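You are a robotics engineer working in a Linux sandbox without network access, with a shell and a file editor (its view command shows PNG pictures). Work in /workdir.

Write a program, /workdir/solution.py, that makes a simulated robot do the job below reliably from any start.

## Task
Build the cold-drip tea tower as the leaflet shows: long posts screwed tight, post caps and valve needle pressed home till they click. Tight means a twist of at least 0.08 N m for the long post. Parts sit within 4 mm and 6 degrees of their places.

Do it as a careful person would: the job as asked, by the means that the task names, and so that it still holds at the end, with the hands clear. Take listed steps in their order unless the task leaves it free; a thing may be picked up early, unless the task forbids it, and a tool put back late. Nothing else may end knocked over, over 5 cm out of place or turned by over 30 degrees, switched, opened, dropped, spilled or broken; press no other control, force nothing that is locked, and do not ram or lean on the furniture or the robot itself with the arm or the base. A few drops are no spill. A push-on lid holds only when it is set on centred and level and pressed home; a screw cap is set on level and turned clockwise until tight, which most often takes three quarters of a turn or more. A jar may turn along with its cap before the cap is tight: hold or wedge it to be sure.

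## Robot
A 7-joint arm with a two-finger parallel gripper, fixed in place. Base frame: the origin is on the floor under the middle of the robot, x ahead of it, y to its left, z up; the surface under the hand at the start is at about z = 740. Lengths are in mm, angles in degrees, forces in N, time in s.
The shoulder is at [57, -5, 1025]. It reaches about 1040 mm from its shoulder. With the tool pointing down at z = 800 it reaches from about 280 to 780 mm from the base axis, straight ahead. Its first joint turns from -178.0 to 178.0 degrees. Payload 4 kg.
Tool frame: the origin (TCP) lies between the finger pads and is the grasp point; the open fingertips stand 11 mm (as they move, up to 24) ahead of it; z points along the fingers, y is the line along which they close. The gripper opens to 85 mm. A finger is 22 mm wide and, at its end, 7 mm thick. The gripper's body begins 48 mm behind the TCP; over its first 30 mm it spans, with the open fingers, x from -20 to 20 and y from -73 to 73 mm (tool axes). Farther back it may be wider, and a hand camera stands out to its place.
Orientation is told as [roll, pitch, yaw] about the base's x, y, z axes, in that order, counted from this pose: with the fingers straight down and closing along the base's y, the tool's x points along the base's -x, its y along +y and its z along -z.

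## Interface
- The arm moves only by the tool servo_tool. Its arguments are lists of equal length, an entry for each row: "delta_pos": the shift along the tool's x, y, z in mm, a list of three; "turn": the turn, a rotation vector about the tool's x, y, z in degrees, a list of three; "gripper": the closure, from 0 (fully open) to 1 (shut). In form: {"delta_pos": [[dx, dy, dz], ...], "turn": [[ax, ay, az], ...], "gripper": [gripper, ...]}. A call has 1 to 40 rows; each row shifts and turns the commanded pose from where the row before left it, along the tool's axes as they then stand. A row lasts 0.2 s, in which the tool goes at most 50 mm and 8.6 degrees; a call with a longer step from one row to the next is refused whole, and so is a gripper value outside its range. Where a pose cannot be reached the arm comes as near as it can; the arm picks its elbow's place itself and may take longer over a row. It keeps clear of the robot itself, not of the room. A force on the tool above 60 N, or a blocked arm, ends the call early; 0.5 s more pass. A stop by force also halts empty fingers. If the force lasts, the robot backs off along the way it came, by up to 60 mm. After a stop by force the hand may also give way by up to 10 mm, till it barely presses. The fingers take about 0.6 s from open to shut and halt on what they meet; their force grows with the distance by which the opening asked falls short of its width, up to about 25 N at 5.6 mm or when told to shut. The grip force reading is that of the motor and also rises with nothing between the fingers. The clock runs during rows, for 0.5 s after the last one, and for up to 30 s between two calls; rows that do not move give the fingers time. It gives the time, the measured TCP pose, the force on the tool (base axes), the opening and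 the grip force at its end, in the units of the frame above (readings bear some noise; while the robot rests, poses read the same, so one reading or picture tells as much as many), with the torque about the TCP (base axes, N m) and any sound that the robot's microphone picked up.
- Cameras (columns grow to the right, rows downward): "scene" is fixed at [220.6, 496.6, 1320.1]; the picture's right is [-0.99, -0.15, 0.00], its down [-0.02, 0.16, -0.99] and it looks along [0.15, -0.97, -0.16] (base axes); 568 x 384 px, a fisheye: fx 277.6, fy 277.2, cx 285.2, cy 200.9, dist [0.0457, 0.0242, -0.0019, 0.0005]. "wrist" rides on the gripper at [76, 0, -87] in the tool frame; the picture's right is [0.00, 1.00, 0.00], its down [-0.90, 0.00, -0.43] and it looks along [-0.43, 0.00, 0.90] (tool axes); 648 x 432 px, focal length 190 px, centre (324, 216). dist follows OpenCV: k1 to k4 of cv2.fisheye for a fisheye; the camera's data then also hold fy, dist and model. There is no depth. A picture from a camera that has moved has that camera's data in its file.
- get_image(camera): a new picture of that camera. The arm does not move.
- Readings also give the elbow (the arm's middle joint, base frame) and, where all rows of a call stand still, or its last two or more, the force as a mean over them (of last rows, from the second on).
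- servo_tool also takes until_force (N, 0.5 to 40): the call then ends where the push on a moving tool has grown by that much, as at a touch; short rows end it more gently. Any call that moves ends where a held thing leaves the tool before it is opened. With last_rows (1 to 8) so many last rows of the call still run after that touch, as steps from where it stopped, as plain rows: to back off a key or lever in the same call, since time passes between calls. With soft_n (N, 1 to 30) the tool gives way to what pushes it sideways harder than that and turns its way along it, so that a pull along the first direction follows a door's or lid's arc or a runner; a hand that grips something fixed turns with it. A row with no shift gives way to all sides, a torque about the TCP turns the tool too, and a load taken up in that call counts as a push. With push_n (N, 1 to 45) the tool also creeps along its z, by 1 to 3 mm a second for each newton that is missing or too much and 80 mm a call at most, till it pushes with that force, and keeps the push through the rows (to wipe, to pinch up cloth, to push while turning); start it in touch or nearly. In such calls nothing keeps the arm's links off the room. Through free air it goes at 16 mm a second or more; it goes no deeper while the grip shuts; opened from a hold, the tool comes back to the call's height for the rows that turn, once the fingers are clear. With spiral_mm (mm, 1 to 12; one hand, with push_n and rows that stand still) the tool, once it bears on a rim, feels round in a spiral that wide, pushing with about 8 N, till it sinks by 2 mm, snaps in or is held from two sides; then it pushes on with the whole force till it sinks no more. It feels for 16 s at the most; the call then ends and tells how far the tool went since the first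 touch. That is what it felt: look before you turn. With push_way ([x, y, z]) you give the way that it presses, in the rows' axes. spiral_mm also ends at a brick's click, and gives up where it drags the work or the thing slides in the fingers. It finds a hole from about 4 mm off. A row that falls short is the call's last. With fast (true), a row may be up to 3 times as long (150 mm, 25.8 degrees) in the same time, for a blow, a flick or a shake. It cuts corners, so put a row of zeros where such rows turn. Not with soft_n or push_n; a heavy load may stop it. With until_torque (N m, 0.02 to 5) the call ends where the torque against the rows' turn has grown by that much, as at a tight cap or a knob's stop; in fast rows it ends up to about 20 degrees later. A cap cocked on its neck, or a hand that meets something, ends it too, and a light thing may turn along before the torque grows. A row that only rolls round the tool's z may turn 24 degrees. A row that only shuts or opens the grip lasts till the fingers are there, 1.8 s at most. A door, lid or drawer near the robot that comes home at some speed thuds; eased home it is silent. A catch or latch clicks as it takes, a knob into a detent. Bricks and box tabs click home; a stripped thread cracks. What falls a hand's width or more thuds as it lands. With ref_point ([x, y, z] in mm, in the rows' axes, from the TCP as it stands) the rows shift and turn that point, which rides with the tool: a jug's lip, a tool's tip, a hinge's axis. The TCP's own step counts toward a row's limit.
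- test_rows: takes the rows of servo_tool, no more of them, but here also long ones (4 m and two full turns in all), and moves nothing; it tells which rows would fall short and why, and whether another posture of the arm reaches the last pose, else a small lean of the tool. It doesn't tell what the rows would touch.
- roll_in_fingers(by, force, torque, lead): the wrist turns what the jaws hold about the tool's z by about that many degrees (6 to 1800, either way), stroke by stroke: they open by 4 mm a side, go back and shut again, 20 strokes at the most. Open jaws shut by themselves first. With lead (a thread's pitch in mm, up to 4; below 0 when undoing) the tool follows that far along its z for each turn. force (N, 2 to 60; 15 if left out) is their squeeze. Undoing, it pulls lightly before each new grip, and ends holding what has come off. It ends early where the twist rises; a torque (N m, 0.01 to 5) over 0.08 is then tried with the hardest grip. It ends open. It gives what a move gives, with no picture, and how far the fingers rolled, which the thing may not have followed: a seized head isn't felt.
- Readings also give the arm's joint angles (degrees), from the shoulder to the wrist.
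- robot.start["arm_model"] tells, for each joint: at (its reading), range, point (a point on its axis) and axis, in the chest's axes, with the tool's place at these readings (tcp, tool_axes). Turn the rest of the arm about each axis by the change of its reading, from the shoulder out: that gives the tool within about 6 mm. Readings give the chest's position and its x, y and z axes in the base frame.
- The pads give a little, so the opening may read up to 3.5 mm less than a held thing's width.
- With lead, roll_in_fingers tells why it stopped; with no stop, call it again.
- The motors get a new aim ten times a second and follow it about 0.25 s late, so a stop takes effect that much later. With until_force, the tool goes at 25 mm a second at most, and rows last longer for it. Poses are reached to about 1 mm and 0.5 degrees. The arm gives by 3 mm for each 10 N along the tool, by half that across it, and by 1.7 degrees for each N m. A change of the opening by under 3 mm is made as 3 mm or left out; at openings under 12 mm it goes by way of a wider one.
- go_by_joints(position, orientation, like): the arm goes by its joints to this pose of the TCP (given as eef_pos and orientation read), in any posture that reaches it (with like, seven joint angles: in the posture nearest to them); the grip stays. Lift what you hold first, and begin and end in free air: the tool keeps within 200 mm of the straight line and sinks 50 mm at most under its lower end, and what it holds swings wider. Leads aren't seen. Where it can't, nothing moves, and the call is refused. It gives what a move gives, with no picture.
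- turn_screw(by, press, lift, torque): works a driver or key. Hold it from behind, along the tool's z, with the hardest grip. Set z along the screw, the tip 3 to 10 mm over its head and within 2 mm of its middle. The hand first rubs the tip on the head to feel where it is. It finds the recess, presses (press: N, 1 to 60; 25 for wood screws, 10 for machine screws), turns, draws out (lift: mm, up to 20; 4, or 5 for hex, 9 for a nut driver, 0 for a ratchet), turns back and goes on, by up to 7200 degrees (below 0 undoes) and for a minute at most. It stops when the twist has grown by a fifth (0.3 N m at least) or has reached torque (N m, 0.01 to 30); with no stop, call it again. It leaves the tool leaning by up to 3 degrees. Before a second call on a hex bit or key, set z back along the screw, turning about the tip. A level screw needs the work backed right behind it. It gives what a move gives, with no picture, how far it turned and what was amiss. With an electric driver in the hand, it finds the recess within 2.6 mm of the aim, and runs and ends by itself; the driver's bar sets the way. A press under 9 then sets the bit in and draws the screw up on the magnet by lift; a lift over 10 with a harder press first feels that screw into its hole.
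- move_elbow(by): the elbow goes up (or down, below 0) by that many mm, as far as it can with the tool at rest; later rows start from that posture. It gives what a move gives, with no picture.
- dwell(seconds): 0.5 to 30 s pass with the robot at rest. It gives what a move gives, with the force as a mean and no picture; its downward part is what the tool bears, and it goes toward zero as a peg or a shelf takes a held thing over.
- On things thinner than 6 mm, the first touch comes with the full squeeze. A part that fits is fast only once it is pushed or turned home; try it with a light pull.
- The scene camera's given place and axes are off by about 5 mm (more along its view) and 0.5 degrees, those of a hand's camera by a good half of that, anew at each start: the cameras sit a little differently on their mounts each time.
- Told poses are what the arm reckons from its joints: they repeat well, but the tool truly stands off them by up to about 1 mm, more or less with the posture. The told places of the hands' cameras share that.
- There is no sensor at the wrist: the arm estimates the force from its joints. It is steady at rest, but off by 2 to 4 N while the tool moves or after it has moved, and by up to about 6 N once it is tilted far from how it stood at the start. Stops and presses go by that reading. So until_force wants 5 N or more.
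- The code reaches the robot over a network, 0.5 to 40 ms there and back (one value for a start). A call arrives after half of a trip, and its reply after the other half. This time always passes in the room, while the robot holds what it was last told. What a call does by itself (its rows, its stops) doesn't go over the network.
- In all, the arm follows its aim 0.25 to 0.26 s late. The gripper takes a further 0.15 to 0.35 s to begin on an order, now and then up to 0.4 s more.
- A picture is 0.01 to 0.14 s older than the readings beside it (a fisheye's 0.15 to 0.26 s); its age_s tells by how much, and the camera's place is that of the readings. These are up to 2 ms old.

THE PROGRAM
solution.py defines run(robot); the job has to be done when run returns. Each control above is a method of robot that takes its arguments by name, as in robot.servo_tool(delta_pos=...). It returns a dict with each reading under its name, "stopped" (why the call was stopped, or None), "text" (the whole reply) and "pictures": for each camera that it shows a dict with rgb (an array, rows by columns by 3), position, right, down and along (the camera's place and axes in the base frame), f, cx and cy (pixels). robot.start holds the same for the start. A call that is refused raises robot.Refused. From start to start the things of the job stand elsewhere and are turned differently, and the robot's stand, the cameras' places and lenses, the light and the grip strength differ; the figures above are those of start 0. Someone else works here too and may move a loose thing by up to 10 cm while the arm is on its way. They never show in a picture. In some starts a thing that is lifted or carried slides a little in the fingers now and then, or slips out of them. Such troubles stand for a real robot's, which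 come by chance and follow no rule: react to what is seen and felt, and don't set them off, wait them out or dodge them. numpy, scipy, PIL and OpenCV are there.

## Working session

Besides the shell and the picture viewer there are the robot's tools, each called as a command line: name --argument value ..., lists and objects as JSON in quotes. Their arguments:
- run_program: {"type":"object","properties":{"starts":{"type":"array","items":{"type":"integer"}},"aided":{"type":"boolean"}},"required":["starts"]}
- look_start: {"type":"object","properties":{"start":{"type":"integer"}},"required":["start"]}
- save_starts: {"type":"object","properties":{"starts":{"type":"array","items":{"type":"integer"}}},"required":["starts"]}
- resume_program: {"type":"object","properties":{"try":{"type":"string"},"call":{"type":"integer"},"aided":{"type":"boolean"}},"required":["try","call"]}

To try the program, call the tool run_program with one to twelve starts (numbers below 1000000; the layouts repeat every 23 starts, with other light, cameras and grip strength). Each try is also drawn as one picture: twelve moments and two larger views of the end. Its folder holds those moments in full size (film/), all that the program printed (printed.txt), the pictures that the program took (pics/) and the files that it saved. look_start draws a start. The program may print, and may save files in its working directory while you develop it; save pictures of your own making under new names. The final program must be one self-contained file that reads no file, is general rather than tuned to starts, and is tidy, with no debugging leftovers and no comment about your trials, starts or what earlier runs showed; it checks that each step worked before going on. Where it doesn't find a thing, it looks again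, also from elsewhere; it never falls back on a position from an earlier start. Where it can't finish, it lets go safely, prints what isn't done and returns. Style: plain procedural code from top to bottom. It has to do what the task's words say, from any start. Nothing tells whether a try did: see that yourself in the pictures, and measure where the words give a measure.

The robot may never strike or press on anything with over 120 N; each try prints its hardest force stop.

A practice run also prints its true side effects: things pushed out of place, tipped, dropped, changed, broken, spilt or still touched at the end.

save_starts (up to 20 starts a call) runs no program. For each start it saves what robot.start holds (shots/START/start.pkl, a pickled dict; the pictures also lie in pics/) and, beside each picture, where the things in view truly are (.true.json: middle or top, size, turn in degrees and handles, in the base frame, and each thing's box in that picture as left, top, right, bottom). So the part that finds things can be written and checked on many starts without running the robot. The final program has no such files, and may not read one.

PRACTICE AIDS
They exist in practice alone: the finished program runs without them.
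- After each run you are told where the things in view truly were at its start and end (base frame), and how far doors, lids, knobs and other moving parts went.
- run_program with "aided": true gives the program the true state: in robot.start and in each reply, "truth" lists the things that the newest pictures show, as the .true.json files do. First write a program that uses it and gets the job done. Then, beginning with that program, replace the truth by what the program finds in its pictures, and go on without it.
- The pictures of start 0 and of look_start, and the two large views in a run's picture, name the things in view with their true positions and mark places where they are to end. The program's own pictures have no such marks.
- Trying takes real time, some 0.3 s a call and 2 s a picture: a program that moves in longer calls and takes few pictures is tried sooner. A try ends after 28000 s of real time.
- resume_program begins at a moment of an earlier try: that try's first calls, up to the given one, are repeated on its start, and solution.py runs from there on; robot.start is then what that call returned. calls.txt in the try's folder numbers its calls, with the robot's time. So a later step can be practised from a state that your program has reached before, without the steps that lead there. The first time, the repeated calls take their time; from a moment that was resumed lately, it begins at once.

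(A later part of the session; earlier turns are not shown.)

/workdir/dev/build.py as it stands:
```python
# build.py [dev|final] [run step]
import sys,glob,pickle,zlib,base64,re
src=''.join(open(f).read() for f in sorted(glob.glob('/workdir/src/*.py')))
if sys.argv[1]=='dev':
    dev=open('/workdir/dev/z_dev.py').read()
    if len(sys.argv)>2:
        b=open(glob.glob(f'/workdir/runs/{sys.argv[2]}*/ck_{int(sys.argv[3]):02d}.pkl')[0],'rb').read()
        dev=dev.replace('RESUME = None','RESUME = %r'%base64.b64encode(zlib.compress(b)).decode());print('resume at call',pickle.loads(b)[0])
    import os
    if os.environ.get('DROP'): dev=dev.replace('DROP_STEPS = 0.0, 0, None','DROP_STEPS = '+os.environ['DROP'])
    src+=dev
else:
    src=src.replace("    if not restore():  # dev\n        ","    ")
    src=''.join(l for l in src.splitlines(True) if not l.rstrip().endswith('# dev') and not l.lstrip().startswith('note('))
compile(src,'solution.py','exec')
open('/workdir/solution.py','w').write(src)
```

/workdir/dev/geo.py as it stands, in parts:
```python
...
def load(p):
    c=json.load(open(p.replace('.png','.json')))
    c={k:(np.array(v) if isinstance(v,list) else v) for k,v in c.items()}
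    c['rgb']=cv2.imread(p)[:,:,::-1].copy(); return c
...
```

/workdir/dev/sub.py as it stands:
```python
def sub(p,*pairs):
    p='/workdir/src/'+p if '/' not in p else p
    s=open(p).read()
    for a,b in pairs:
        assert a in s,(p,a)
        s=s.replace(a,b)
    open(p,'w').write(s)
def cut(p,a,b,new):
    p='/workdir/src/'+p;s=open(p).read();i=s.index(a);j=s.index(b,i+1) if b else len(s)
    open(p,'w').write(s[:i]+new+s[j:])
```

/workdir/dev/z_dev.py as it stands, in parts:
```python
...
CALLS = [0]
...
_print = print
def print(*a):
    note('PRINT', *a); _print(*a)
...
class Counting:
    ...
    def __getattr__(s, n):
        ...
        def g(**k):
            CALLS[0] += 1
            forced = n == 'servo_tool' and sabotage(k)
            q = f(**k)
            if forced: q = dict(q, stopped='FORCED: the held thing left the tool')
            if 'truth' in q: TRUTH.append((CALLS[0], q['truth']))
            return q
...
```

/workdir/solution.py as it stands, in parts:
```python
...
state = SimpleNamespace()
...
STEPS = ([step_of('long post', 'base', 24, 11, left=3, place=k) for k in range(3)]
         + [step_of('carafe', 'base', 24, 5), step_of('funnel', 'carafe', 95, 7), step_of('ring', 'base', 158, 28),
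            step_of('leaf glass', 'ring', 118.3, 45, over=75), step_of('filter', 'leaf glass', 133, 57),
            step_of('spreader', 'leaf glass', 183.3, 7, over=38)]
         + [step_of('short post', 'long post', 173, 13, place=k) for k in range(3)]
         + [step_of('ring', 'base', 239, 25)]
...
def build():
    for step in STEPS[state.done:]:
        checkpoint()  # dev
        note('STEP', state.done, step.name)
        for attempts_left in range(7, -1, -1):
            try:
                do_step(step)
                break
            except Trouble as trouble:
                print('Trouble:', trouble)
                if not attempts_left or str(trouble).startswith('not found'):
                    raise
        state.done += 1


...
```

View /workdir/runs/028_start61/film.png

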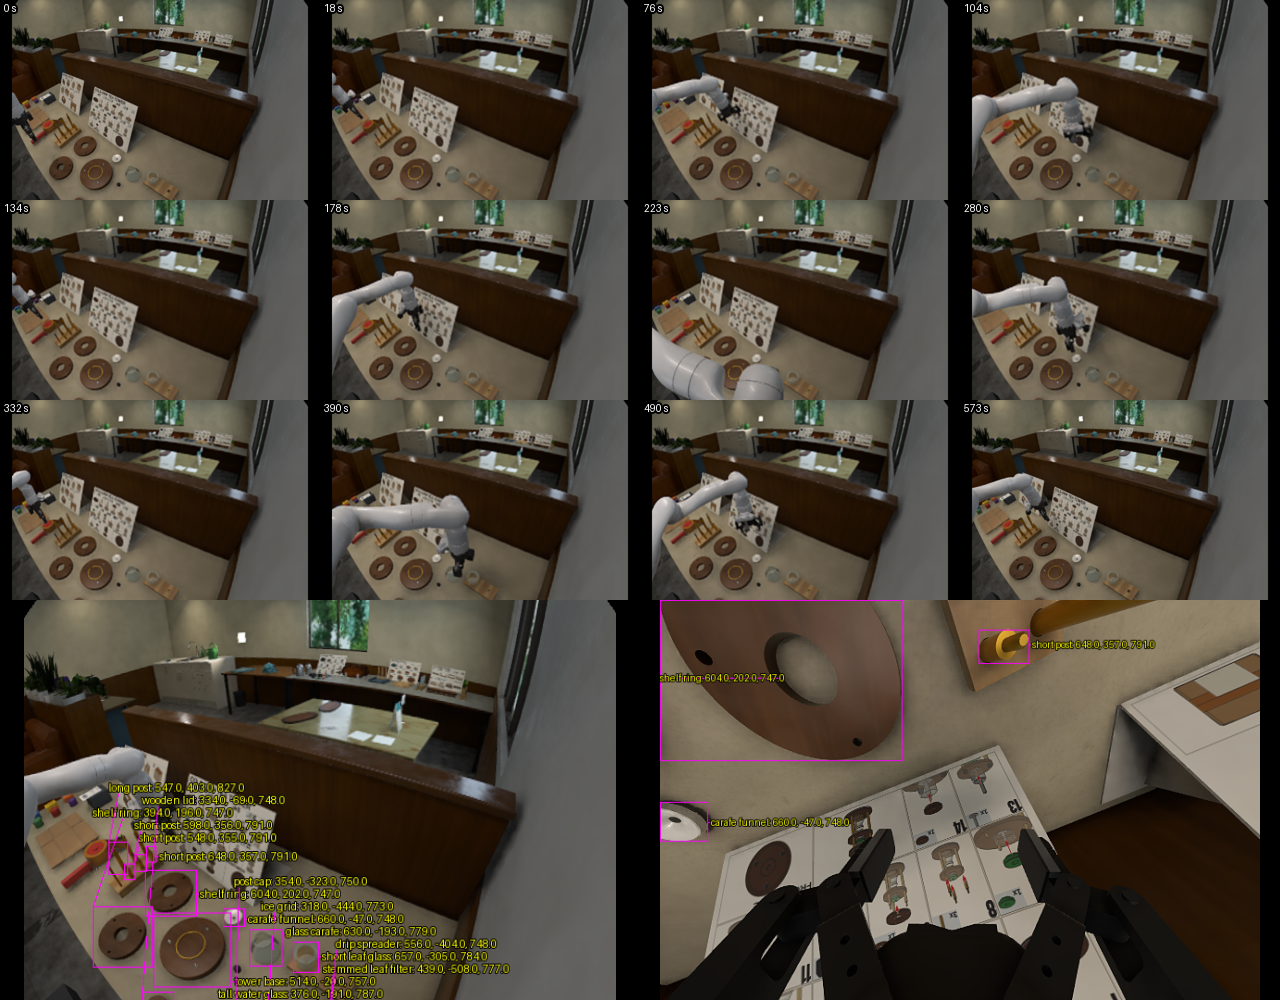

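```bash
cd /workdir && python - <<'EOF'
import json,glob
for k in range(23):
    T={}
    for f in glob.glob(f'shots/{k}/pics/*.true.json'):
        for t in json.load(open(f))['things']: T[t['name']]=t
    print(k,[(n[:10],t['centre'],t['tilt'],t['foot_top_z'][0]) for n,t in T.items() if ('glass' in n and 'carafe' not in n) or (t['foot_top_z'][0]!=740 and 'post' not in n)or t['tilt']])
EOF
tail -n 12 runs/028_start53/log.txt | cut -c1-200; sed -n '/STEP 5 /,/STEP 7 /p' runs/028_start62/log.txt | cut -c1-170 | tr -s ' '
```

```text
0 [('short leaf', [588.0, -519.0, 776.0], 0, 740.0), ('tall water', [801.0, -289.0, 787.0], 0, 740.0)]
1 [('short leaf', [777.0, -175.0, 776.0], 0, 740.0), ('tall water', [654.0, -478.0, 770.0], 90, 737.0)]
2 [('short leaf', [700.0, -158.0, 776.0], 0, 740.0), ('tall water', [759.0, -318.0, 787.0], 0, 740.0)]
3 [('short leaf', [688.0, -249.0, 776.0], 0, 740.0), ('tall water', [693.0, -571.0, 787.0], 0, 740.0)]
4 [('short leaf', [529.0, -297.0, 767.0], 84, 722.0), ('tall water', [558.0, -448.0, 787.0], 0, 740.0)]
5 [('short leaf', [563.0, -182.0, 776.0], 0, 740.0), ('tall water', [919.0, -256.0, 787.0], 0, 740.0)]
6 [('short leaf', [736.0, -321.0, 776.0], 0, 740.0), ('tall water', [409.0, -590.0, 787.0], 0, 740.0)]
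7 [('short leaf', [676.0, -270.0, 776.0], 0, 740.0), ('tall water', [287.0, -198.0, 787.0], 0, 740.0)]
8 [('short leaf', [437.0, -238.0, 767.0], 84, 724.0), ('tall water', [706.0, -164.0, 787.0], 0, 740.0)]
9 [('short leaf', [524.0, -352.0, 766.0], 84, 727.0), ('tall water', [748.0, -151.0, 787.0], 0, 740.0)]
10 [('short leaf', [466.0, -312.0, 776.0], 0, 740.0), ('tall water', [835.0, -258.0, 787.0], 0, 740.0)]
11 [('short leaf', [663.0, 49.0, 776.0], 0, 740.0), ('tall water', [311.0, -167.0, 787.0], 0, 740.0)]
12 [('short leaf', [754.0, -162.0, 776.0], 0, 740.0), ('tall water', [590.0, -587.0, 787.0], 0, 740.0)]
13 [('short leaf', [382.0, -169.0, 776.0], 0, 740.0), ('tall water', [450.0, -381.0, 787.0], 0, 740.0)]
14 [('short leaf', [715.0, -125.0, 776.0], 0, 740.0), ('tall water', [726.0, -290.0, 787.0], 0, 740.0)]
15 [('short leaf', [657.0, -305.0, 784.0], 0, 748.0), ('tall water', [376.0, -191.0, 787.0], 0, 740.0)]
16 [('short leaf', [724.0, -231.0, 767.0], 84, 723.0), ('tall water', [536.0, -540.0, 787.0], 0, 740.0)]
17 [('short leaf', [568.0, -403.0, 776.0], 0, 740.0), ('tall water', [339.0, -237.0, 787.0], 0, 740.0)]
18 [('short leaf', [746.0, -352.0, 767.0], 84, 728.0), ('tall water', [381.0, -556.0, 787.0], 0, 740.0)]
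19 [('short leaf', [706.0, -143.0, 776.0], 0, 740.0), ('tall water', [323.0, -290.0, 787.0], 0, 740.0)]
20 [('short leaf', [746.0, -66.0, 776.0], 0, 740.0), ('tall water', [688.0, -242.0, 787.0], 0, 740.0)]
21 [('short leaf', [317.0, -39.0, 776.0], 0, 740.0), ('tall water', [440.0, -474.0, 787.0], 0, 740.0)]
22 [('short leaf', [694.0, -395.0, 776.0], 0, 740.0), ('tall water', [450.0, -351.0, 787.0], 0, 740.0)]
[13] PRINT Stopped: the arm fell short of its goal
[13] PRINT Not done: long post, long post, long post, carafe, funnel, ring, leaf glass, filter, spreader, short post, short post, short post, ring, cap, cap, cap, water glass, needle, ice grid, lid
[13] PRINT END done 0 cpu 1 time 18.4
[180] STEP 5 ring
[180] way [645.36 199.13 740. -0. -0. ] merit 19.02 open 72 tilt 0.0 terms [ 14.54 638.39 763.03 25.44 0. -0. ]
[183] hover [ 0.07 -0.07 0. ] 0.94
[186] close [0.19 0.09 0. ] 0.59 off [-0.07 -0.49 -0.56 0.32 0.13 0.01]
[187] width 53.1
[187] in hand [ 0.61 0. -0.53 0. 0.1 -0. ]
[191] held [-0.45 0.41 -0.31 0.32 -0.06 -0.06] 0.9 free [-0.52 0.43 -0.3 0.33 -0.05 0.02] 0.9
[191] tower [ 0.19 0.28 0.05 0.04 -0.02 -0.42] 0.91
[195] at 31 [-0.1 -0.14 0.05 0.14 -0.2 -0.23]
[196] short 27.95 [ 0.54 -0.16] [0.8, 0.2, -1.7] [-0.12, 0.03, -0.02]
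[199] held [-0.15 0.03 0.05 0.04 0.04 0.14] 0.89 free [-0.19 0.04 0.07 0.05 0.05 0.17] 0.89
[199] tower [ 0.3 0.03 0.05 0.01 -0.02 -0.17] 0.7
[202] at 31 [ 0.06 0.66 -0.61 0.14 -0.13 -0.2 ]
[205] short 0.28 [0.32 0.76] [0.5, 2.1, 0.3] [-0.21, 0.12, 0.11]
[209] tower [-0.33 0.25 0.52 -0.11 -0. 0.31] 0.79
[209] seated [ 0.07 -0.43] 0.89 off seat [0.72 0.14]
[209] STEP 6 leaf glass
[209] way [ 726.95 -266.49 763.61 -5.25 56.71] merit -5.06 open 77.4 tilt 45.0 terms [-16.09 686.78 780.83 111.38 -36.04 -14.11]
[214] hover [ 1.01 0.04 -0. ] 0.84
[217] close [-0.22 -0.06 -0. ] 0.53 off [ 0.11 -1.51 0.5 -0.07 -0.17 -0.06]
[219] width 58.7
[219] in hand [ 0.15 0. 0.55 -0. -0.2 -0. ]
[227] held [ 0.12 0.38 0.31 -0.01 -0.04 -0. ] 0.73 free [ 0.34 0.32 0.14 0.12 -2.57 0. ] 0.56
[227] tower [-0.98 3.02 -0.11 -0.01 0.01 0.42] 0.9
[230] at 48 [ 0.68 -4.78 -0.29 0.08 0.23 -0.48]
[231] short 44.4 [ 1.5 -5.2] [1.4, 2.9, -0.6] [-0.23, 0.06, -0.2]
[234] held [-0.04 0.04 0.14 -0.03 0.15 -0. ] 0.7 free [ 0.04 0.02 0.06 -0.01 -0.3 -0. ] 0.68
[234] tower [-0.62 -3.59 -0.28 -0.01 0.01 -0.14] 0.95
[237] at 48 [-0.86 3.27 -1.22 0.04 -0.01 -0.16]
[238] short 44.5 [0.47 3.95] [1.8, 2.0, 0.9] [-0.29, 0.29, -0.16]
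[241] held [ 0.03 -0.01 -0.04 -0.03 -0.37 -0. ] 0.69 free [ 0.22 -0.05 0.01 0.06 -3.04 0. ] 0.57
[241] tower [ 0.58 1.59 -0.04 0. 0. 0.07] 0.9
[244] at 48 [ 0.11 -3.42 0.66 0.12 0.35 -0.18]
[245] short 44.79 [ 0.65 -4.04] [0.3, 2.9, -0.3] [-0.33, -0.09, -0.13]
[248] held [ 0.02 -0. 0.06 0.02 -0.2 0. ] 0.69 free [ 0.03 -0. 0.07 0.03 -0.29 0. ] 0.7
[248] tower [ 0.32 -0.93 0.02 0.01 0. -0.16] 0.96
[251] at 48 [ 0.83 -3.22 0.21 0.14 0.55 -0.01]
[252] short 44.84 [ 0.95 -3.24] [2.3, 2.9, 0.8] [-0.34, 0.15, -0.24]
[255] held [ 0.01 -0. 0.03 -0.02 0.14 -0. ] 0.7 free [ 0.15 -0.01 0.22 0.03 -2.46 0. ] 0.6
[255] tower [ 0.38 -2.11 0.11 0.01 0. -0.27] 0.89
[258] at 48 [ 0.43 -2.66 0.21 0.12 0.31 0.25]
[259] short 45.12 [ 0.71 -3.37] [2.0, 0.4, -0.7] [-0.1, 0.07, 0.09]
[262] held [-0.01 0.03 0.13 0.01 -0.02 0. ] 0.69 free [ 0.06 0.02 0.17 -0.03 -1.17 -0. ] 0.6
[262] tower [-0.89 6.9 -0.18 -0.01 0. 0.62] 0.89
[264] held [-0.02 -0.02 0.05 0. -0.11 0. ] 0.69 free [ 0.14 -0.04 0.11 0.1 -2.61 0. ] 0.57
[264] tower [ 1.96 0.93 0.37 0.04 -0.01 -0.61] 0.79
[265] PRINT Trouble: the arm fell short of its goal
[271] held [-0.21 -0.03 0.42 0.03 -0.11 0. ] 0.49 free [ 0.01 -0.02 0.27 0.02 -2.62 0. ] 0.45
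[275] at 6.0 [-0.46 -0.01 -0.1 0.16 -0.24 -0.06]
[277] short -0.12 [-0.05 -0.18] [2.3, 3.2, 1.0] [-0.48, 0.25, -0.15]
[280] way [ 727.69 -266.69 763.61 -5.31 56.7 ] merit -5.06 open 77.4 tilt 45.0 terms [-16.09 687.48 780.83 111.44 -36.02 -14.14]
[283] hover [-4.95 0.3 -0. ] 0.66
[286] close [ 0.14 0.57 -0. ] 0.35 off [-0.02 -1.69 -0.42 0.27 0.34 -0.04]
[288] width 56.8
[288] in hand [ 0.41 0. -0.67 0. 0.3 -0. ]
[296] held [-0.18 0.33 1.71 -0. -0.07 -0. ] 0.66 free [-0.44 0.33 2.1 0.02 0.2 0. ] 0.68
[296] tower [-2.17 -5.43 -0.27 -0.03 0.01 0.17] 0.94
[298] held [-0.13 0.04 0.21 0.04 -0.11 0. ] 0.69 free [-0.12 0.04 0.22 0.08 -0.38 0. ] 0.69
[298] tower [ 0.1 2.49 -0.08 -0.01 0. 0.26] 0.89
[301] at 48 [-0.62 -3.34 -0.03 0.39 0.06 -0.01]
[304] short -0.24 [ 0.01 -2.78] [2.5, 3.0, 1.8] [-0.34, 0.38, -0.21]
[308] tower [-0.79 -2.72 0.37 0.01 0.04 -0.2 ] 0.5
[308] seated [-0.8 -0.66] 0.78 off seat [ 0.03 -0.73]
[308] STEP 7 filter
```

```bash
cd /workdir && ls runs/028_start53 runs/028_start53/pics; sed -n 225,266p runs/028_start62/calls.txt | tr '\n' ';'; for f in runs/028_start53/pics/*wrist.json; do python -c "
import json,sys;d=json.load(open('$f'));print({k:d[k] for k in ('position','along')})"; done
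```

```text
runs/028_start53:
calls.txt
film
film.png
log.txt
pics
printed.txt
solution.py
truth.pkl

runs/028_start53/pics:
000_scene.json
000_scene.png
000_wrist.json
000_wrist.png
003_wrist.json
003_wrist.png
005_wrist.json
005_wrist.png
007_wrist.json
007_wrist.png
010_wrist.json
010_wrist.png
012_wrist.json
012_wrist.png
014_wrist.json
014_wrist.png
225 615.1 s servo_tool;226 616.6 s servo_tool;227 616.7 s get_image;228 618.8 s servo_tool;229 620.1 s servo_tool;230 620.8 s servo_tool;231 623.1 s servo_tool;232 624.4 s servo_tool;233 625.7 s servo_tool;234 625.7 s get_image;235 627.9 s servo_tool;236 628.9 s servo_tool;237 629.8 s servo_tool;238 631.8 s servo_tool;239 633.1 s servo_tool;240 634.4 s servo_tool;241 634.5 s get_image;242 636.8 s servo_tool;243 637.8 s servo_tool;244 638.5 s servo_tool;245 640.7 s servo_tool;246 642.0 s servo_tool;247 643.3 s servo_tool;248 643.3 s get_image;249 645.7 s servo_tool;250 646.6 s servo_tool;251 647.6 s servo_tool;252 649.9 s servo_tool;253 651.2 s servo_tool;254 652.5 s servo_tool;255 652.5 s get_image;256 654.9 s servo_tool;257 655.9 s servo_tool;258 657.3 s servo_tool;259 659.7 s servo_tool;260 661.7 s servo_tool;261 663.1 s servo_tool;262 663.1 s get_image;263 664.7 s servo_tool;264 664.7 s get_image;265 666.6 s servo_tool;266 668.9 s servo_tool;{'position': [375.8, -52.6, 1131.6], 'along': [0.4304, 0.0003, -0.9027]}
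{'position': [442.7, -201.4, 1062.3], 'along': [-0.1991, 0.0024, -0.98]}
{'position': [599.2, -199.6, 1068.0], 'along': [-0.0607, 0.0009, -0.9982]}
{'position': [465.5, -490.0, 1046.9], 'along': [-0.4269, -0.0024, -0.9043]}
{'position': [467.9, -234.9, 1044.9], 'along': [-0.4358, 0.001, -0.9]}
{'position': [465.9, 22.9, 1046.7], 'along': [-0.4312, 0.0005, -0.9022]}
{'position': [465.9, 279.8, 1046.1], 'along': [-0.4314, 0.0015, -0.9021]}
```

View /workdir/runs/028_start53/film.png

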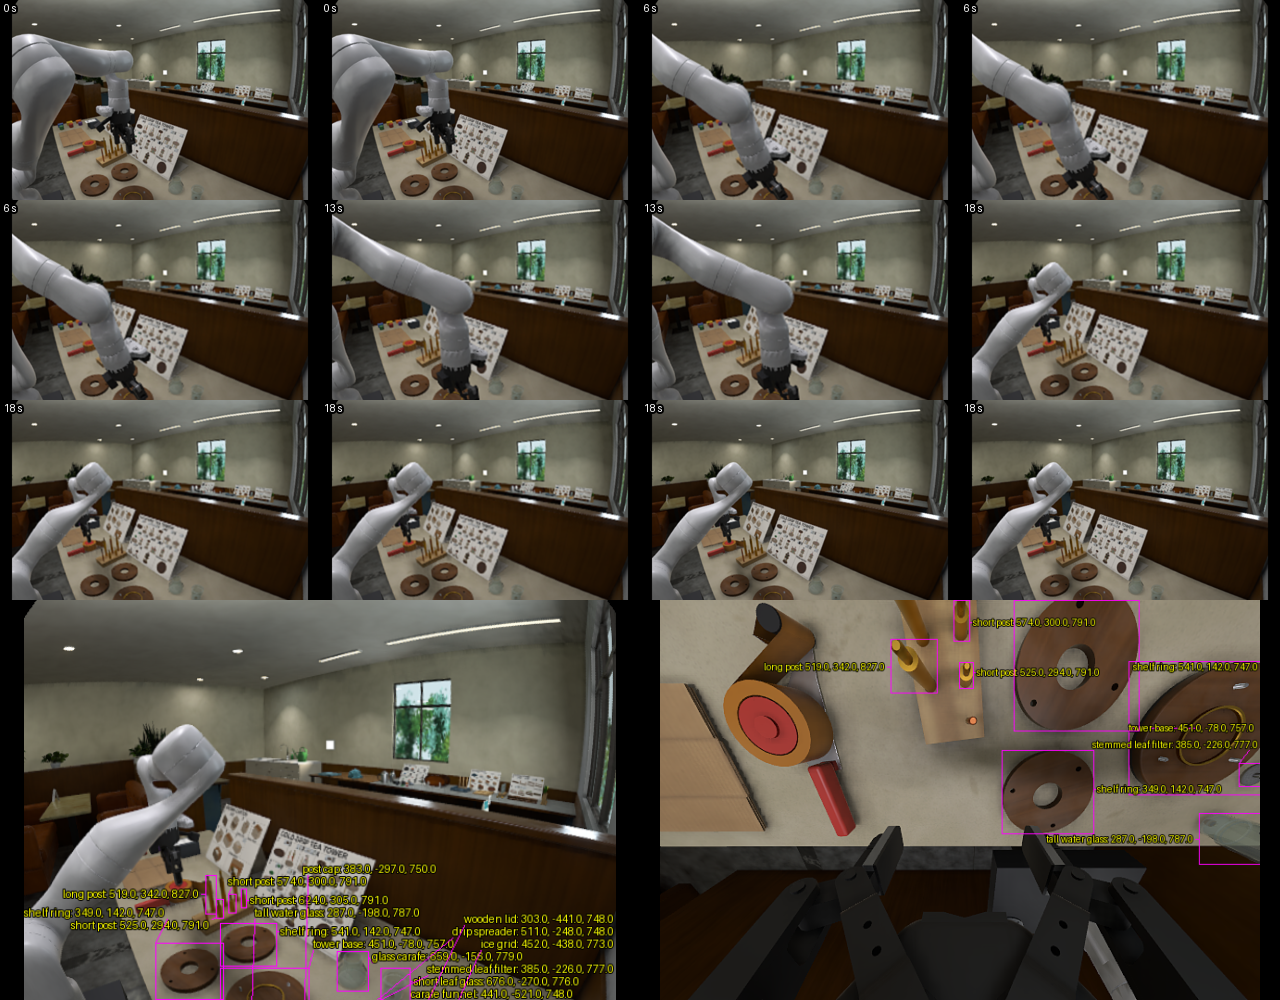

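```bash
cd /workdir && python - <<'EOF'
import pickle
for k in range(23):
    s=pickle.load(open(f'shots/{k}/start.pkl','rb'))
    print(k,s['eef_pos'],s['orientation'],s['joint angles'],s['elbow'])
m=s['arm_model'];print(m)
EOF
grep -h elbow runs/026_start53/log.txt | head -8 | cut -c1-200; cat dev/kin.py
```

```text
0 [432.5, -300.0, 985.2] [0.1, -0.1, -0.1] [-30.8, 25.9, 12.7, 84.8, -6.0, 70.1, -135.7] [216.2, -99.2, 1403.1]
1 [456.9, -50.0, 1070.5] [0.0, 0.0, 0.0] [47.4, 33.3, 92.6, 89.4, -33.3, 91.9, -135.5] [229.1, 166.1, 1373.1]
2 [476.4, 261.0, 1032.1] [0.0, 0.0, 0.1] [19.4, 27.5, -20.7, 75.0, 9.5, 79.2, 140.3] [243.0, 58.0, 1399.0]
3 [327.7, 332.7, 990.6] [0.0, 0.0, 0.1] [51.3, 19.1, 0.5, 93.9, -0.2, 67.0, 129.3] [149.9, 104.2, 1421.9]
4 [435.1, -233.3, 1078.1] [0.0, 0.0, 0.1] [-4.8, 20.1, 40.1, 79.9, -12.8, 84.6, -135.6] [207.0, -19.0, 1419.0]
5 [517.6, -165.7, 989.1] [0.0, 0.0, 0.1] [5.5, 30.2, 41.6, 83.4, -20.3, 74.1, -142.2] [275.0, 14.1, 1386.3]
6 [495.9, 221.3, 992.2] [0.0, 0.1, 0.1] [5.3, 31.4, -35.7, 80.3, 18.4, 74.2, 137.9] [275.9, 14.1, 1386.0]
7 [510.0, -188.2, 1030.9] [0.0, -0.1, 0.1] [2.1, 28.3, 41.2, 77.7, -18.5, 80.7, -141.3] [264.1, 0.0, 1393.2]
8 [246.3, 368.8, 1031.6] [-0.1, 0.0, 0.1] [63.2, 15.5, 0.2, 91.0, 0.0, 73.6, 117.0] [115.1, 97.8, 1430.0]
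9 [497.0, -220.4, 1006.6] [-0.1, 0.0, 0.0] [-4.3, 28.7, 36.7, 80.5, -17.2, 76.3, -138.4] [265.0, -21.8, 1392.0]
10 [419.3, 319.3, 1081.0] [0.1, 0.0, 0.0] [41.6, 23.3, 0.3, 70.4, -0.1, 86.2, 138.7] [187.9, 107.2, 1411.1]
11 [504.5, 41.2, 1081.7] [0.0, 0.0, -0.1] [-32.8, 31.9, -67.5, 76.0, 29.2, 90.5, 149.0] [238.1, -125.1, 1385.1]
12 [442.3, 125.5, 1072.4] [0.0, 0.0, 0.0] [-25.6, 24.1, -65.2, 85.6, 21.9, 84.3, 140.1] [206.0, -80.0, 1411.1]
13 [477.7, -119.3, 1000.1] [0.0, -0.1, 0.1] [18.1, 24.0, 49.8, 92.7, -19.0, 72.2, -144.8] [229.1, 47.2, 1407.2]
14 [449.3, -100.0, 1043.7] [-0.1, 0.0, 0.2] [11.1, 14.4, 33.2, 92.4, -8.0, 75.6, -156.6] [167.1, 14.0, 1432.0]
15 [540.5, 54.7, 1010.4] [0.0, 0.0, 0.0] [-24.0, 35.1, -53.9, 78.9, 28.2, 79.9, 150.4] [273.8, -103.9, 1372.0]
16 [402.7, 191.4, 1023.0] [0.0, 0.0, 0.1] [1.0, 16.6, -36.7, 95.0, 10.4, 71.9, 140.4] [177.2, -5.2, 1428.9]
17 [204.6, 411.7, 1033.7] [0.0, 0.0, 0.0] [70.1, 18.4, -0.6, 86.5, 0.2, 75.1, 109.3] [110.0, 123.0, 1424.0]
18 [358.1, -321.1, 1029.3] [0.0, 0.0, 0.4] [-46.8, 18.7, 0.7, 86.8, -0.2, 74.5, -132.1] [149.1, -101.9, 1423.2]
19 [333.8, 321.6, 1044.0] [0.0, 0.0, 0.1] [49.2, 16.2, -0.2, 87.7, 0.0, 76.1, 130.6] [141.1, 84.9, 1429.0]
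20 [457.4, 133.9, 1028.3] [-0.1, 0.0, 0.1] [-16.7, 24.0, -51.5, 89.3, 19.2, 76.1, 143.0] [216.9, -54.7, 1410.9]
21 [411.3, 118.6, 1063.5] [0.0, 0.0, 0.1] [-21.0, 14.1, -49.8, 92.5, 10.9, 78.6, 149.9] [147.9, -42.0, 1434.1]
22 [372.9, 356.9, 992.6] [0.0, 0.0, 0.0] [43.9, 25.3, -7.2, 84.1, 3.2, 70.7, 128.5] [192.9, 120.0, 1405.0]
{'at': [43.88, 25.33, -7.17, 84.15, 3.23, 70.68, 128.55], 'range': [[-175.0, 175.0], [-126.0, 126.0], [-175.0, 175.0], [2.0, 145.0], [-175.0, 175.0], [-117.0, 117.0], [-175.0, 175.0]], 'point': [[60.0, 0.0, -128.4], [63.7, -3.9, 0.0], [133.0, 53.9, 190.2], [193.0, 120.4, 380.6], [310.8, 278.3, 312.2], [373.0, 356.6, 277.2], [372.9, 356.8, 109.8]], 'axis': [[0.0, 0.0, 1.0], [-0.6931, 0.7208, 0.0], [-0.3084, -0.2966, -0.9038], [-0.769, 0.637, 0.0534], [-0.5885, -0.738, 0.3301], [-0.7819, 0.6235, 0.0001], [-0.0004, -0.0007, 1.0]], 'slides': [False, False, False, False, False, False, False], 'tcp': [373.0, 356.9, -32.3], 'tool_axes': [[-1.0, 0.0004, -0.0004], [0.0004, 1.0, 0.0007], [0.0004, 0.0007, -1.0]]}
[4]   elbow 22.8 [21.95 47.84  4.5 ] [129.5, -25.0, 151.8, 99.3, 3.1, 38.5, 24.4]
[13]   elbow 48.23 [-126.65  106.32   48.28] [175.3, -36.2, 111.4, 98.0, 35.9, 70.9, -72.6]
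[16]   elbow 125.41 [-197.32  126.3   116.24] [175.4, -51.0, 93.2, 94.8, 52.6, 84.6, -87.2]
import numpy as np, pickle
from scipy.spatial.transform import Rotation as Rot
def zero_model(am, chest=np.array([0,0,1024.8])):
    P=np.array(am['point']);A=np.array(am['axis']);q=np.radians(am['at'])
    A/=np.linalg.norm(A,axis=1)[:,None]
    tcp=np.array(am['tcp']);T=np.array(am['tool_axes']).T
    for i in range(7):
        R=Rot.from_rotvec(-A[i]*q[i]).as_matrix()
        for j in range(i+1,7):
            P[j]=P[i]+R@(P[j]-P[i]);A[j]=R@A[j]
        tcp=P[i]+R@(tcp-P[i]);T=R@T
    return P+chest,A,tcp+chest,T
if __name__=='__main__':
    np.set_printoptions(precision=2,suppress=True)
    for s in (0,1,5):
        d=pickle.load(open(f'shots/{s}/start.pkl','rb'))
        for x in zero_model(d['arm_model']): print(x)
```

```bash
cd /workdir && python - <<'EOF'
exec(open('dev/sub.py').read())
sub('dev/z_dev.py',("            if 'truth' in q:","""            if n != 'get_image':
                with open('moves.txt', 'a') as m: _print(CALLS[0], n, len(k.get('turn', ())), q['time_s'], q['eef_pos'], q['orientation'], 'J', q['joint angles'], 'E', q['elbow'], 'F', q['wrist_force'], q['gripper_width'], q['stopped'],
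                                                         [l for l in q['text'].split('\\n') if 'short' in l or 'reach' in l], file=m)
            if 'truth' in q:"""))
EOF
python dev/kin.py | head -24; python dev/build.py dev 028_start62 6; python - <<'EOF'
s=open('/workdir/solution.py').read()
s=s.replace("for step in STEPS[state.done:]:\n        checkpoint","for step in STEPS[state.done:7]:\n        checkpoint")
open('/workdir/solution.py','w').write(s)
EOF
```

```text
[[  60.      0.    896.4 ]
 [  59.95   -5.38 1024.8 ]
 [  60.01  -11.72 1235.23]
 [  59.95   -5.35 1445.62]
 [  59.99    0.99 1654.08]
 [  59.98    1.22 1760.03]
 [  59.98    1.38 1927.43]]
[[ 0.  0.  1.]
 [ 0.  1.  0.]
 [ 0.  0. -1.]
 [ 0.  1. -0.]
 [ 0. -0. -1.]
 [ 0.  1. -0.]
 [ 0. -0. -1.]]
[  60.      1.42 2069.53]
[[-1.  0. -0.]
 [-0. -1.  0.]
 [-0.  0.  1.]]
[[  60.      0.    896.4 ]
 [  60.06   -5.38 1024.8 ]
 [  59.95  -11.78 1235.16]
 [  59.9    -5.31 1445.53]
 [  59.88    1.01 1653.97]
 [  59.91    1.12 1759.89]
resume at call 209
```

resume_program --try "028_start62" --call 209 --aided true

```text
start 62: the program ran to its end; ended at 1214 s after 330 calls; force stops 0; side effects: none; picture: runs/029_start62/film.png
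truly, at the start (base frame, mm): tower base middle [540.0, -22.0, 757.0], turned -88.0 degrees; short post middle [596.0, 377.0, 791.0], turned 74.0 degrees; short post middle [645.0, 364.0, 791.0], turned 74.0 degrees; short post middle [693.0, 351.0, 791.0], turned 74.0 degrees; shelf ring middle [443.0, 196.0, 747.0], turned 109.0 degrees; shelf ring middle [645.0, 200.0, 747.0], turned 160.0 degrees; glass carafe middle [750.0, -151.0, 779.0], turned 167.0 degrees; carafe funnel middle [635.0, -221.0, 748.0], turned 41.0 degrees; short leaf glass middle [724.0, -231.0, 767.0], turned 2.0 degrees; tall water glass middle [536.0, -540.0, 787.0], turned 80.0 degrees; stemmed leaf filter middle [433.0, -207.0, 777.0], turned 116.0 degrees; drip spreader middle [376.0, 26.0, 748.0], turned -119.0 degrees; ice grid middle [435.0, -407.0, 773.0], turned -89.0 degrees; wooden lid middle [526.0, -298.0, 748.0], turned 27.0 degrees; long post middle [609.0, 424.0, 827.0], turned 74.0 degrees; post cap middle [359.0, -458.0, 750.0], turned 145.0 degrees
truly, at the end (base frame, mm): tower base middle [540.0, -23.0, 757.0], turned -88.0 degrees; short post middle [596.0, 377.0, 791.0], turned 74.0 degrees; short post middle [645.0, 364.0, 791.0], turned 74.0 degrees; short post middle [693.0, 351.0, 791.0], turned 74.0 degrees; shelf ring middle [443.0, 196.0, 747.0], turned 109.0 degrees; shelf ring middle [541.0, -23.0, 906.0], turned 151.0 degrees; glass carafe middle [541.0, -23.0, 803.0], turned 78.0 degrees; carafe funnel middle [541.0, -23.0, 843.0], turned 62.0 degrees; short leaf glass middle [541.0, -24.0, 894.0], turned -138.0 degrees; tall water glass middle [536.0, -540.0, 787.0], turned 80.0 degrees; stemmed leaf filter middle [433.0, -207.0, 777.0], turned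 116.0 degrees; drip spreader middle [376.0, 26.0, 748.0], turned -119.0 degrees; ice grid middle [435.0, -407.0, 773.0], turned -89.0 degrees; wooden lid middle [526.0, -298.0, 748.0], turned 27.0 degrees; long post middle [506.0, 34.0, 845.0], turned 66.0 degrees; post cap middle [359.0, -458.0, 750.0], turned 145.0 degrees
Trouble: the base is not in sight
Trouble: the leaf glass does not sit in its seat
Trouble: not found: leaf glass
Stopped: not found: leaf glass
Not done: leaf glass, filter, spreader, short post, short post, short post, ring, cap, cap, cap, water glass, needle, ice grid, lid
END done 6 cpu 137 time 1213.8
```

```bash
cd /workdir && head -40 runs/029_start62/moves.txt | cut -c1-260; tr -s ' ' < runs/029_start62/log.txt | cut -c1-160 | head -40
```

```text
210 servo_tool 8 590.6 [635.5, -113.7, 964.1] [11.3, -12.5, -122.8] J [-5.6, 38.6, -5.4, 68.9, 21.1, 70.5, 53.2] E [320.1, -30.9, 1353.8] F [1.0, 2.1, -0.6] 62.7 None []
211 servo_tool 8 592.7 [710.1, -179.9, 942.1] [3.8, -35.5, -90.4] J [-1.2, 51.8, -2.5, 55.2, 39.4, 73.3, 78.6] E [390.0, -11.9, 1285.1] F [-0.2, 3.3, -0.5] 62.7 None []
212 servo_tool 4 594.0 [719.3, -190.6, 877.6] [-0.1, -39.0, -85.0] J [-0.1, 58.0, -0.6, 56.4, 42.9, 68.6, 77.4] E [416.8, -6.1, 1247.8] F [1.2, 2.0, -2.6] 62.7 None []
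213 servo_tool 1 595.2 [719.3, -190.7, 877.6] [-0.1, -39.0, -84.5] J [-0.1, 57.7, -0.7, 57.0, 43.1, 68.0, 77.5] E [416.0, -6.1, 1250.0] F [1.0, 1.8, -0.8] 77.5 None []
215 servo_tool 2 596.2 [720.3, -189.8, 869.8] [-0.1, -38.5, -84.5] J [-0.3, 58.3, -0.8, 56.9, 42.9, 67.6, 77.3] E [417.8, -7.0, 1246.0] F [-0.1, 0.8, -0.3] 77.5 None []
216 servo_tool 19 600.6 [720.8, -189.7, 780.3] [-0.1, -38.5, -84.5] J [0.4, 65.5, 0.9, 58.7, 44.4, 60.5, 71.1] E [442.9, -3.1, 1199.9] F [1.2, 4.4, -0.4] 77.5 None []
218 servo_tool 1 602.2 [720.8, -189.6, 780.3] [-0.1, -38.5, -84.5] J [0.5, 65.5, 0.9, 58.8, 44.4, 60.5, 71.1] E [443.0, -2.0, 1200.0] F [1.4, 4.3, -0.3] 58.7 None []
219 servo_tool 4 603.6 [720.5, -190.3, 792.4] [-0.1, -38.4, -84.5] J [0.3, 64.3, 0.7, 58.9, 44.2, 61.2, 71.9] E [439.1, -4.2, 1207.0] F [1.9, 2.5, -3.2] 58.7 None []
220 servo_tool 6 605.3 [720.6, -189.8, 877.6] [0.0, -38.5, -84.4] J [-0.2, 57.7, -0.5, 56.7, 42.5, 68.0, 78.0] E [416.0, -6.0, 1250.2] F [1.7, 3.1, -4.0] 58.7 None []
221 servo_tool 8 607.5 [690.7, -153.6, 936.5] [20.8, -29.3, -107.4] J [1.8, 43.2, 0.9, 73.7, 39.7, 57.2, 56.4] E [348.1, 4.0, 1330.9] F [0.4, 1.6, -5.0] 58.7 None []
222 servo_tool 8 609.6 [645.9, -107.2, 977.7] [34.1, -6.1, -129.1] J [6.3, 28.3, 5.3, 92.9, 36.8, 41.4, 26.4] E [259.0, 16.1, 1394.9] F [3.5, 1.8, -4.3] 58.7 None []
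223 servo_tool 8 611.7 [597.7, -66.7, 1020.0] [31.6, 20.6, -145.8] J [9.1, 14.1, 8.6, 107.9, 31.2, 28.0, 3.1] E [163.1, 11.0, 1432.9] F [1.6, 0.5, -3.9] 58.7 None []
224 servo_tool 8 613.8 [548.5, -32.3, 1060.0] [10.4, 42.2, -172.5] J [7.3, 0.8, 8.5, 119.8, 15.5, 16.9, -8.5] E [68.1, -4.9, 1446.1] F [2.1, 1.3, -3.0] 58.7 None []
225 servo_tool 6 615.5 [532.5, -19.4, 1012.0] [0.1, 45.2, 176.8] J [6.7, 3.0, 9.0, 130.1, 11.9, 1.8, -12.8] E [84.0, -2.9, 1445.0] F [1.2, 6.2, -2.9] 58.7 None []
227 servo_tool 8 618.4 [529.3, -29.0, 1040.9] [-14.7, 36.2, 151.8] J [4.7, 0.9, 8.2, 120.4, 1.1, 20.0, -20.8] E [68.0, -4.7, 1444.9] F [4.3, 4.1, -0.7] 58.7 None []
228 servo_tool 8 620.5 [524.8, -31.2, 1037.5] [-22.4, 20.3, 125.3] J [5.5, 3.8, 9.8, 112.4, -0.4, 34.0, -46.3] E [89.9, -3.0, 1445.0] F [2.4, 1.2, -2.1] 58.7 None []
229 servo_tool 8 622.7 [518.4, -38.5, 1035.4] [-19.8, 6.1, 100.6] J [6.6, 7.8, 12.9, 104.1, -2.4, 47.6, -71.1] E [118.9, 0.9, 1441.1] F [1.1, 1.7, -1.9] 58.7 None []
230 servo_tool 8 624.8 [514.1, -45.4, 1033.3] [-11.4, -1.8, 73.9] J [8.1, 13.1, 17.3, 95.5, -4.7, 60.4, -96.0] E [156.9, 8.1, 1434.1] F [1.7, 2.5, -2.4] 58.7 None []
231 servo_tool 8 626.9 [509.2, -51.7, 1030.0] [-2.0, -1.6, 46.3] J [9.2, 19.2, 22.5, 87.3, -7.8, 72.5, -119.6] E [200.2, 17.1, 1421.0] F [0.1, 1.5, -2.3] 58.7 None []
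232 servo_tool 3 628.0 [508.3, -53.7, 1030.9] [-0.1, -0.2, 38.1] J [9.6, 20.9, 24.2, 84.9, -8.8, 75.8, -126.7] E [211.0, 20.1, 1416.9] F [0.8, 0.9, -2.4] 58.7 None []
234 servo_tool 18 632.3 [570.8, -56.2, 1028.8] [0.2, -0.1, 128.4] J [-3.4, 29.1, 5.2, 70.8, -2.5, 80.5, -43.3] E [265.3, -18.2, 1391.8] F [-0.1, 0.9, -3.1] 58.7 None []
236 servo_tool 20 637.1 [573.8, 6.8, 1030.9] [0.2, 0.2, -133.8] J [-9.0, 29.9, -16.8, 70.6, 8.4, 80.4, 39.2] E [265.4, -38.0, 1389.9] F [1.2, -0.3, -2.8] 58.7 None []
238 servo_tool 18 641.4 [510.9, 10.8, 1030.1] [-0.1, 0.4, -43.9] J [-23.9, 25.3, -38.4, 82.9, 15.4, 77.6, 121.0] E [218.0, -77.7, 1406.8] F [2.5, 0.5, -2.6] 58.7 None []
240 servo_tool 27 648.2 [389.5, -448.7, 961.5] [0.2, 0.1, 179.9] J [-54.4, 37.1, -1.0, 69.4, 0.6, 73.3, 53.3] E [204.0, -210.0, 1359.9] F [2.1, 1.4, -2.1] 58.7 None []
242 servo_tool 11 651.0 [389.2, -204.9, 959.6] [-0.2, -0.3, 180.0] J [-35.4, 16.6, -4.2, 103.9, 1.4, 60.0, 30.6] E [153.8, -74.0, 1427.9] F [1.4, 0.4, -1.9] 58.7 None []
244 servo_tool 10 653.6 [390.4, 37.8, 959.8] [-0.1, 0.1, 179.9] J [-6.2, 10.0, -14.4, 113.1, 2.9, 57.1, -9.7] E [130.0, -13.2, 1438.8] F [1.9, 0.4, -1.4] 58.7 None []
246 servo_tool 11 656.4 [389.6, 280.3, 959.4] [0.0, 0.3, 179.9] J [24.6, 23.3, -22.1, 95.9, 9.9, 62.5, -49.8] E [212.1, 63.0, 1412.0] F [-1.3, -0.5, -0.8] 58.7 None []
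248 servo_tool 10 659.0 [489.8, 500.7, 959.1] [0.2, 13.9, -179.7] J [49.0, 47.4, -13.8, 53.2, 22.8, 73.9, -62.6] E [267.1, 228.8, 1311.0] F [0.4, 0.8, -1.3] 58.7 None []
250 servo_tool 10 661.6 [489.3, 272.0, 960.1] [-0.1, 13.9, 179.7] J [26.1, 25.0, -16.1, 94.0, 19.8, 52.7, -51.3] E [221.1, 72.0, 1406.9] F [2.5, 3.1, -0.3] 58.7 None []
252 servo_tool 10 664.2 [440.1, 40.8, 1008.9] [-0.2, 13.9, 179.9] J [-4.8, 3.8, -12.7, 111.8, 3.2, 50.7, -9.5] E [85.8, -7.9, 1445.0] F [2.6, 2.7, -3.3] 58.7 None []
254 servo_tool 14 667.6 [490.5, -180.7, 959.7] [0.0, 14.3, -179.9] J [-30.1, 18.1, -3.7, 103.6, -7.4, 45.7, 31.4] E [170.1, -69.9, 1425.0] F [1.2, 1.8, -1.0] 58.7 None []
256 servo_tool 10 670.2 [490.3, -408.8, 959.8] [-0.2, 13.9, -179.9] J [-50.2, 36.0, -1.9, 73.6, -10.7, 61.7, 53.2] E [214.2, -193.0, 1365.1] F [1.1, 2.6, -2.2] 58.7 None []
258 servo_tool 7 672.2 [650.3, -428.4, 959.6] [0.2, 21.9, 179.8] J [-43.1, 51.1, -2.8, 46.8, -13.1, 65.9, 45.1] E [295.0, -227.1, 1289.0] F [-0.5, 3.3, -2.3] 58.7 None []
260 servo_tool 10 675.1 [648.8, -199.6, 960.6] [-0.3, 22.1, -179.9] J [-24.5, 32.9, -2.1, 81.8, -10.6, 45.5, 29.2] E [264.8, -99.1, 1378.0] F [2.7, 2.6, -1.6] 58.7 None []
262 servo_tool 12 678.1 [649.7, 30.9, 1009.8] [0.1, 21.8, -180.0] J [5.4, 25.3, 2.7, 84.7, 0.1, 48.1, -3.2] E [240.0, 11.9, 1405.0] F [1.0, 1.2, 0.9] 58.7 None []
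264 servo_tool 10 680.8 [650.4, 260.7, 960.6] [0.1, 21.8, -180.0] J [32.7, 36.4, 7.2, 75.3, 7.5, 49.3, -31.5] E [272.8, 131.0, 1363.2] F [1.7, 1.1, -2.4] 58.7 None []
266 servo_tool 8 684.5 [704.7, 133.0, 938.5] [21.7, 12.1, -148.9] J [23.2, 41.5, 5.3, 71.0, 19.4, 53.2, -0.7] E [319.0, 105.1, 1339.1] F [2.3, 2.4, -3.2] 58.7 None []
267 servo_tool 8 686.6 [731.0, -4.7, 917.8] [28.2, -12.5, -124.9] J [13.9, 47.4, 3.7, 66.1, 30.5, 58.5, 32.2] E [361.8, 68.9, 1309.2] F [1.0, 3.2, -3.0] 58.7 None []
268 servo_tool 8 688.7 [727.3, -148.5, 895.3] [10.2, -35.6, -95.9] J [3.7, 54.7, 1.8, 58.6, 38.7, 66.2, 68.6] E [402.9, 17.0, 1268.1] F [-0.2, 4.6, -1.9] 58.7 None []
269 servo_tool 7 690.6 [720.6, -188.3, 799.8] [0.2, -38.4, -84.4] J [1.3, 63.5, 2.7, 59.2, 42.1, 60.7, 73.0] E [437.0, 3.0, 1212.0] F [-0.5, 3.2, -1.6] 58.7 None []
[209] STEP 6 leaf glass
[209] way [ 726.95 -266.49 763.61 -5.25 56.71] merit -5.06 open 77.4 tilt 45.0 terms [-16.09 686.78 780.83 111.38 -36.04 -14.11]
[214] hover [ 1.2 0.23 -0. ] 0.84
[217] close [ 0.02 -0.23 -0. ] 0.55 off [-0.49 -0.68 0. -0.14 -0.2 -0.09]
[218] width 58.7
[218] in hand [-0.96 0. 0.04 -0. -0.2 0. ]
[226] held [0.03 0.3 0.42 0.2 0.2 0. ] 0.69 free [-0.12 0.35 0.56 0.24 0.53 0. ] 0.68
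[226] tower [-1.28 3.03 -0.09 0. 0. 0.13] 0.19
[265] PRINT Trouble: the base is not in sight
[270] held [-0.44 0.04 0.34 0.16 0. 0. ] 0.51 free [-0.28 0.09 0.18 -0.07 -2.51 -0. ] 0.44
[274] at 6.0 [ 0.41 0.24 0.47 -0.22 0.18 -0.02]
[276] short 0.09 [0.36 0.04] [-0.2, 3.5, 0.3] [-0.52, -0.04, 0.06]
[279] way [ 728.53 -266.45 763.61 -5.41 56.69] merit -5.06 open 77.4 tilt 45.0 terms [-16.05 688.09 780.83 111.51 -36.01 -14.19]
[282] hover [-4.36 0.4 -0. ] 0.68
[285] close [ 0.52 0.37 -0. ] 0.36 off [-0.14 0.22 -0.27 0.02 0.41 -0.03]
[286] width 56.8
[286] in hand [ 0.99 0. -1.12 -0. 0.4 -0. ]
[294] held [-0.66 0.37 1.87 -0.05 -0.18 -0. ] 0.71 free [-0.8 0.3 2.04 0.06 -2.66 0. ] 0.53
[294] tower [-1.38 3.9 -0.27 -0.01 0.01 0.41] 0.9
[297] at 48 [ 0.11 -0.5 -0.1 -0.31 0.2 -0.65]
[298] short 45.19 [ 0.02 -0.19] [1.4, 0.3, 0.2] [-0.08, 0.1, 0.09]
[301] held [-0.26 0.01 0.4 -0.07 0.04 -0. ] 0.71 free [-0.08 -0.03 0.26 0.07 -2.7 0. ] 0.54
[301] tower [ 1.19 -6.89 0.02 -0.01 -0.01 -0.36] 0.84
[303] held [-0.04 0.02 0.06 -0.06 -0.07 -0. ] 0.69 free [-0.04 0.01 0.08 -0.1 -0.15 -0. ] 0.68
[303] tower [-0.86 -2.63 -0.26 0. 0. -0.21] 0.9
[306] at 48 [0.15 5.44 0.13 0.02 0.01 0.25]
[309] short -0.06 [0.51 5.55] [2.1, 1.9, -0.6] [-0.25, 0.13, -0.09]
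[313] tower [-1.23 -0.82 0.14 -0.05 0.02 0.69] 0.26
[313] seated [-0.36 -0.53] 0.75 off seat [0.15 5.02]
[313] PRINT Trouble: the leaf glass does not sit in its seat
[332] guess leaf glass [782. -54. 797.] 177 0.18
[340] guess leaf glass [775. 157. 776.] 0 0.15
[376] guess leaf glass [836. 540. 768.] 84 0.22
[384] guess leaf glass [793. -62. 768.] 84 0.19
[392] guess leaf glass [785. 173. 768.] 84 0.16
[424] guess leaf glass [654. -61. 768.] 84 0.4
[432] guess leaf glass [670. -18. 942.] 68 0.19
[448] guess leaf glass [674. 438. 910.] 127 0.27
[456] guess leaf glass [680. 289. 855.] 88 0.24
[481] guess leaf glass [789. -59. 776.] 178 0.22
```

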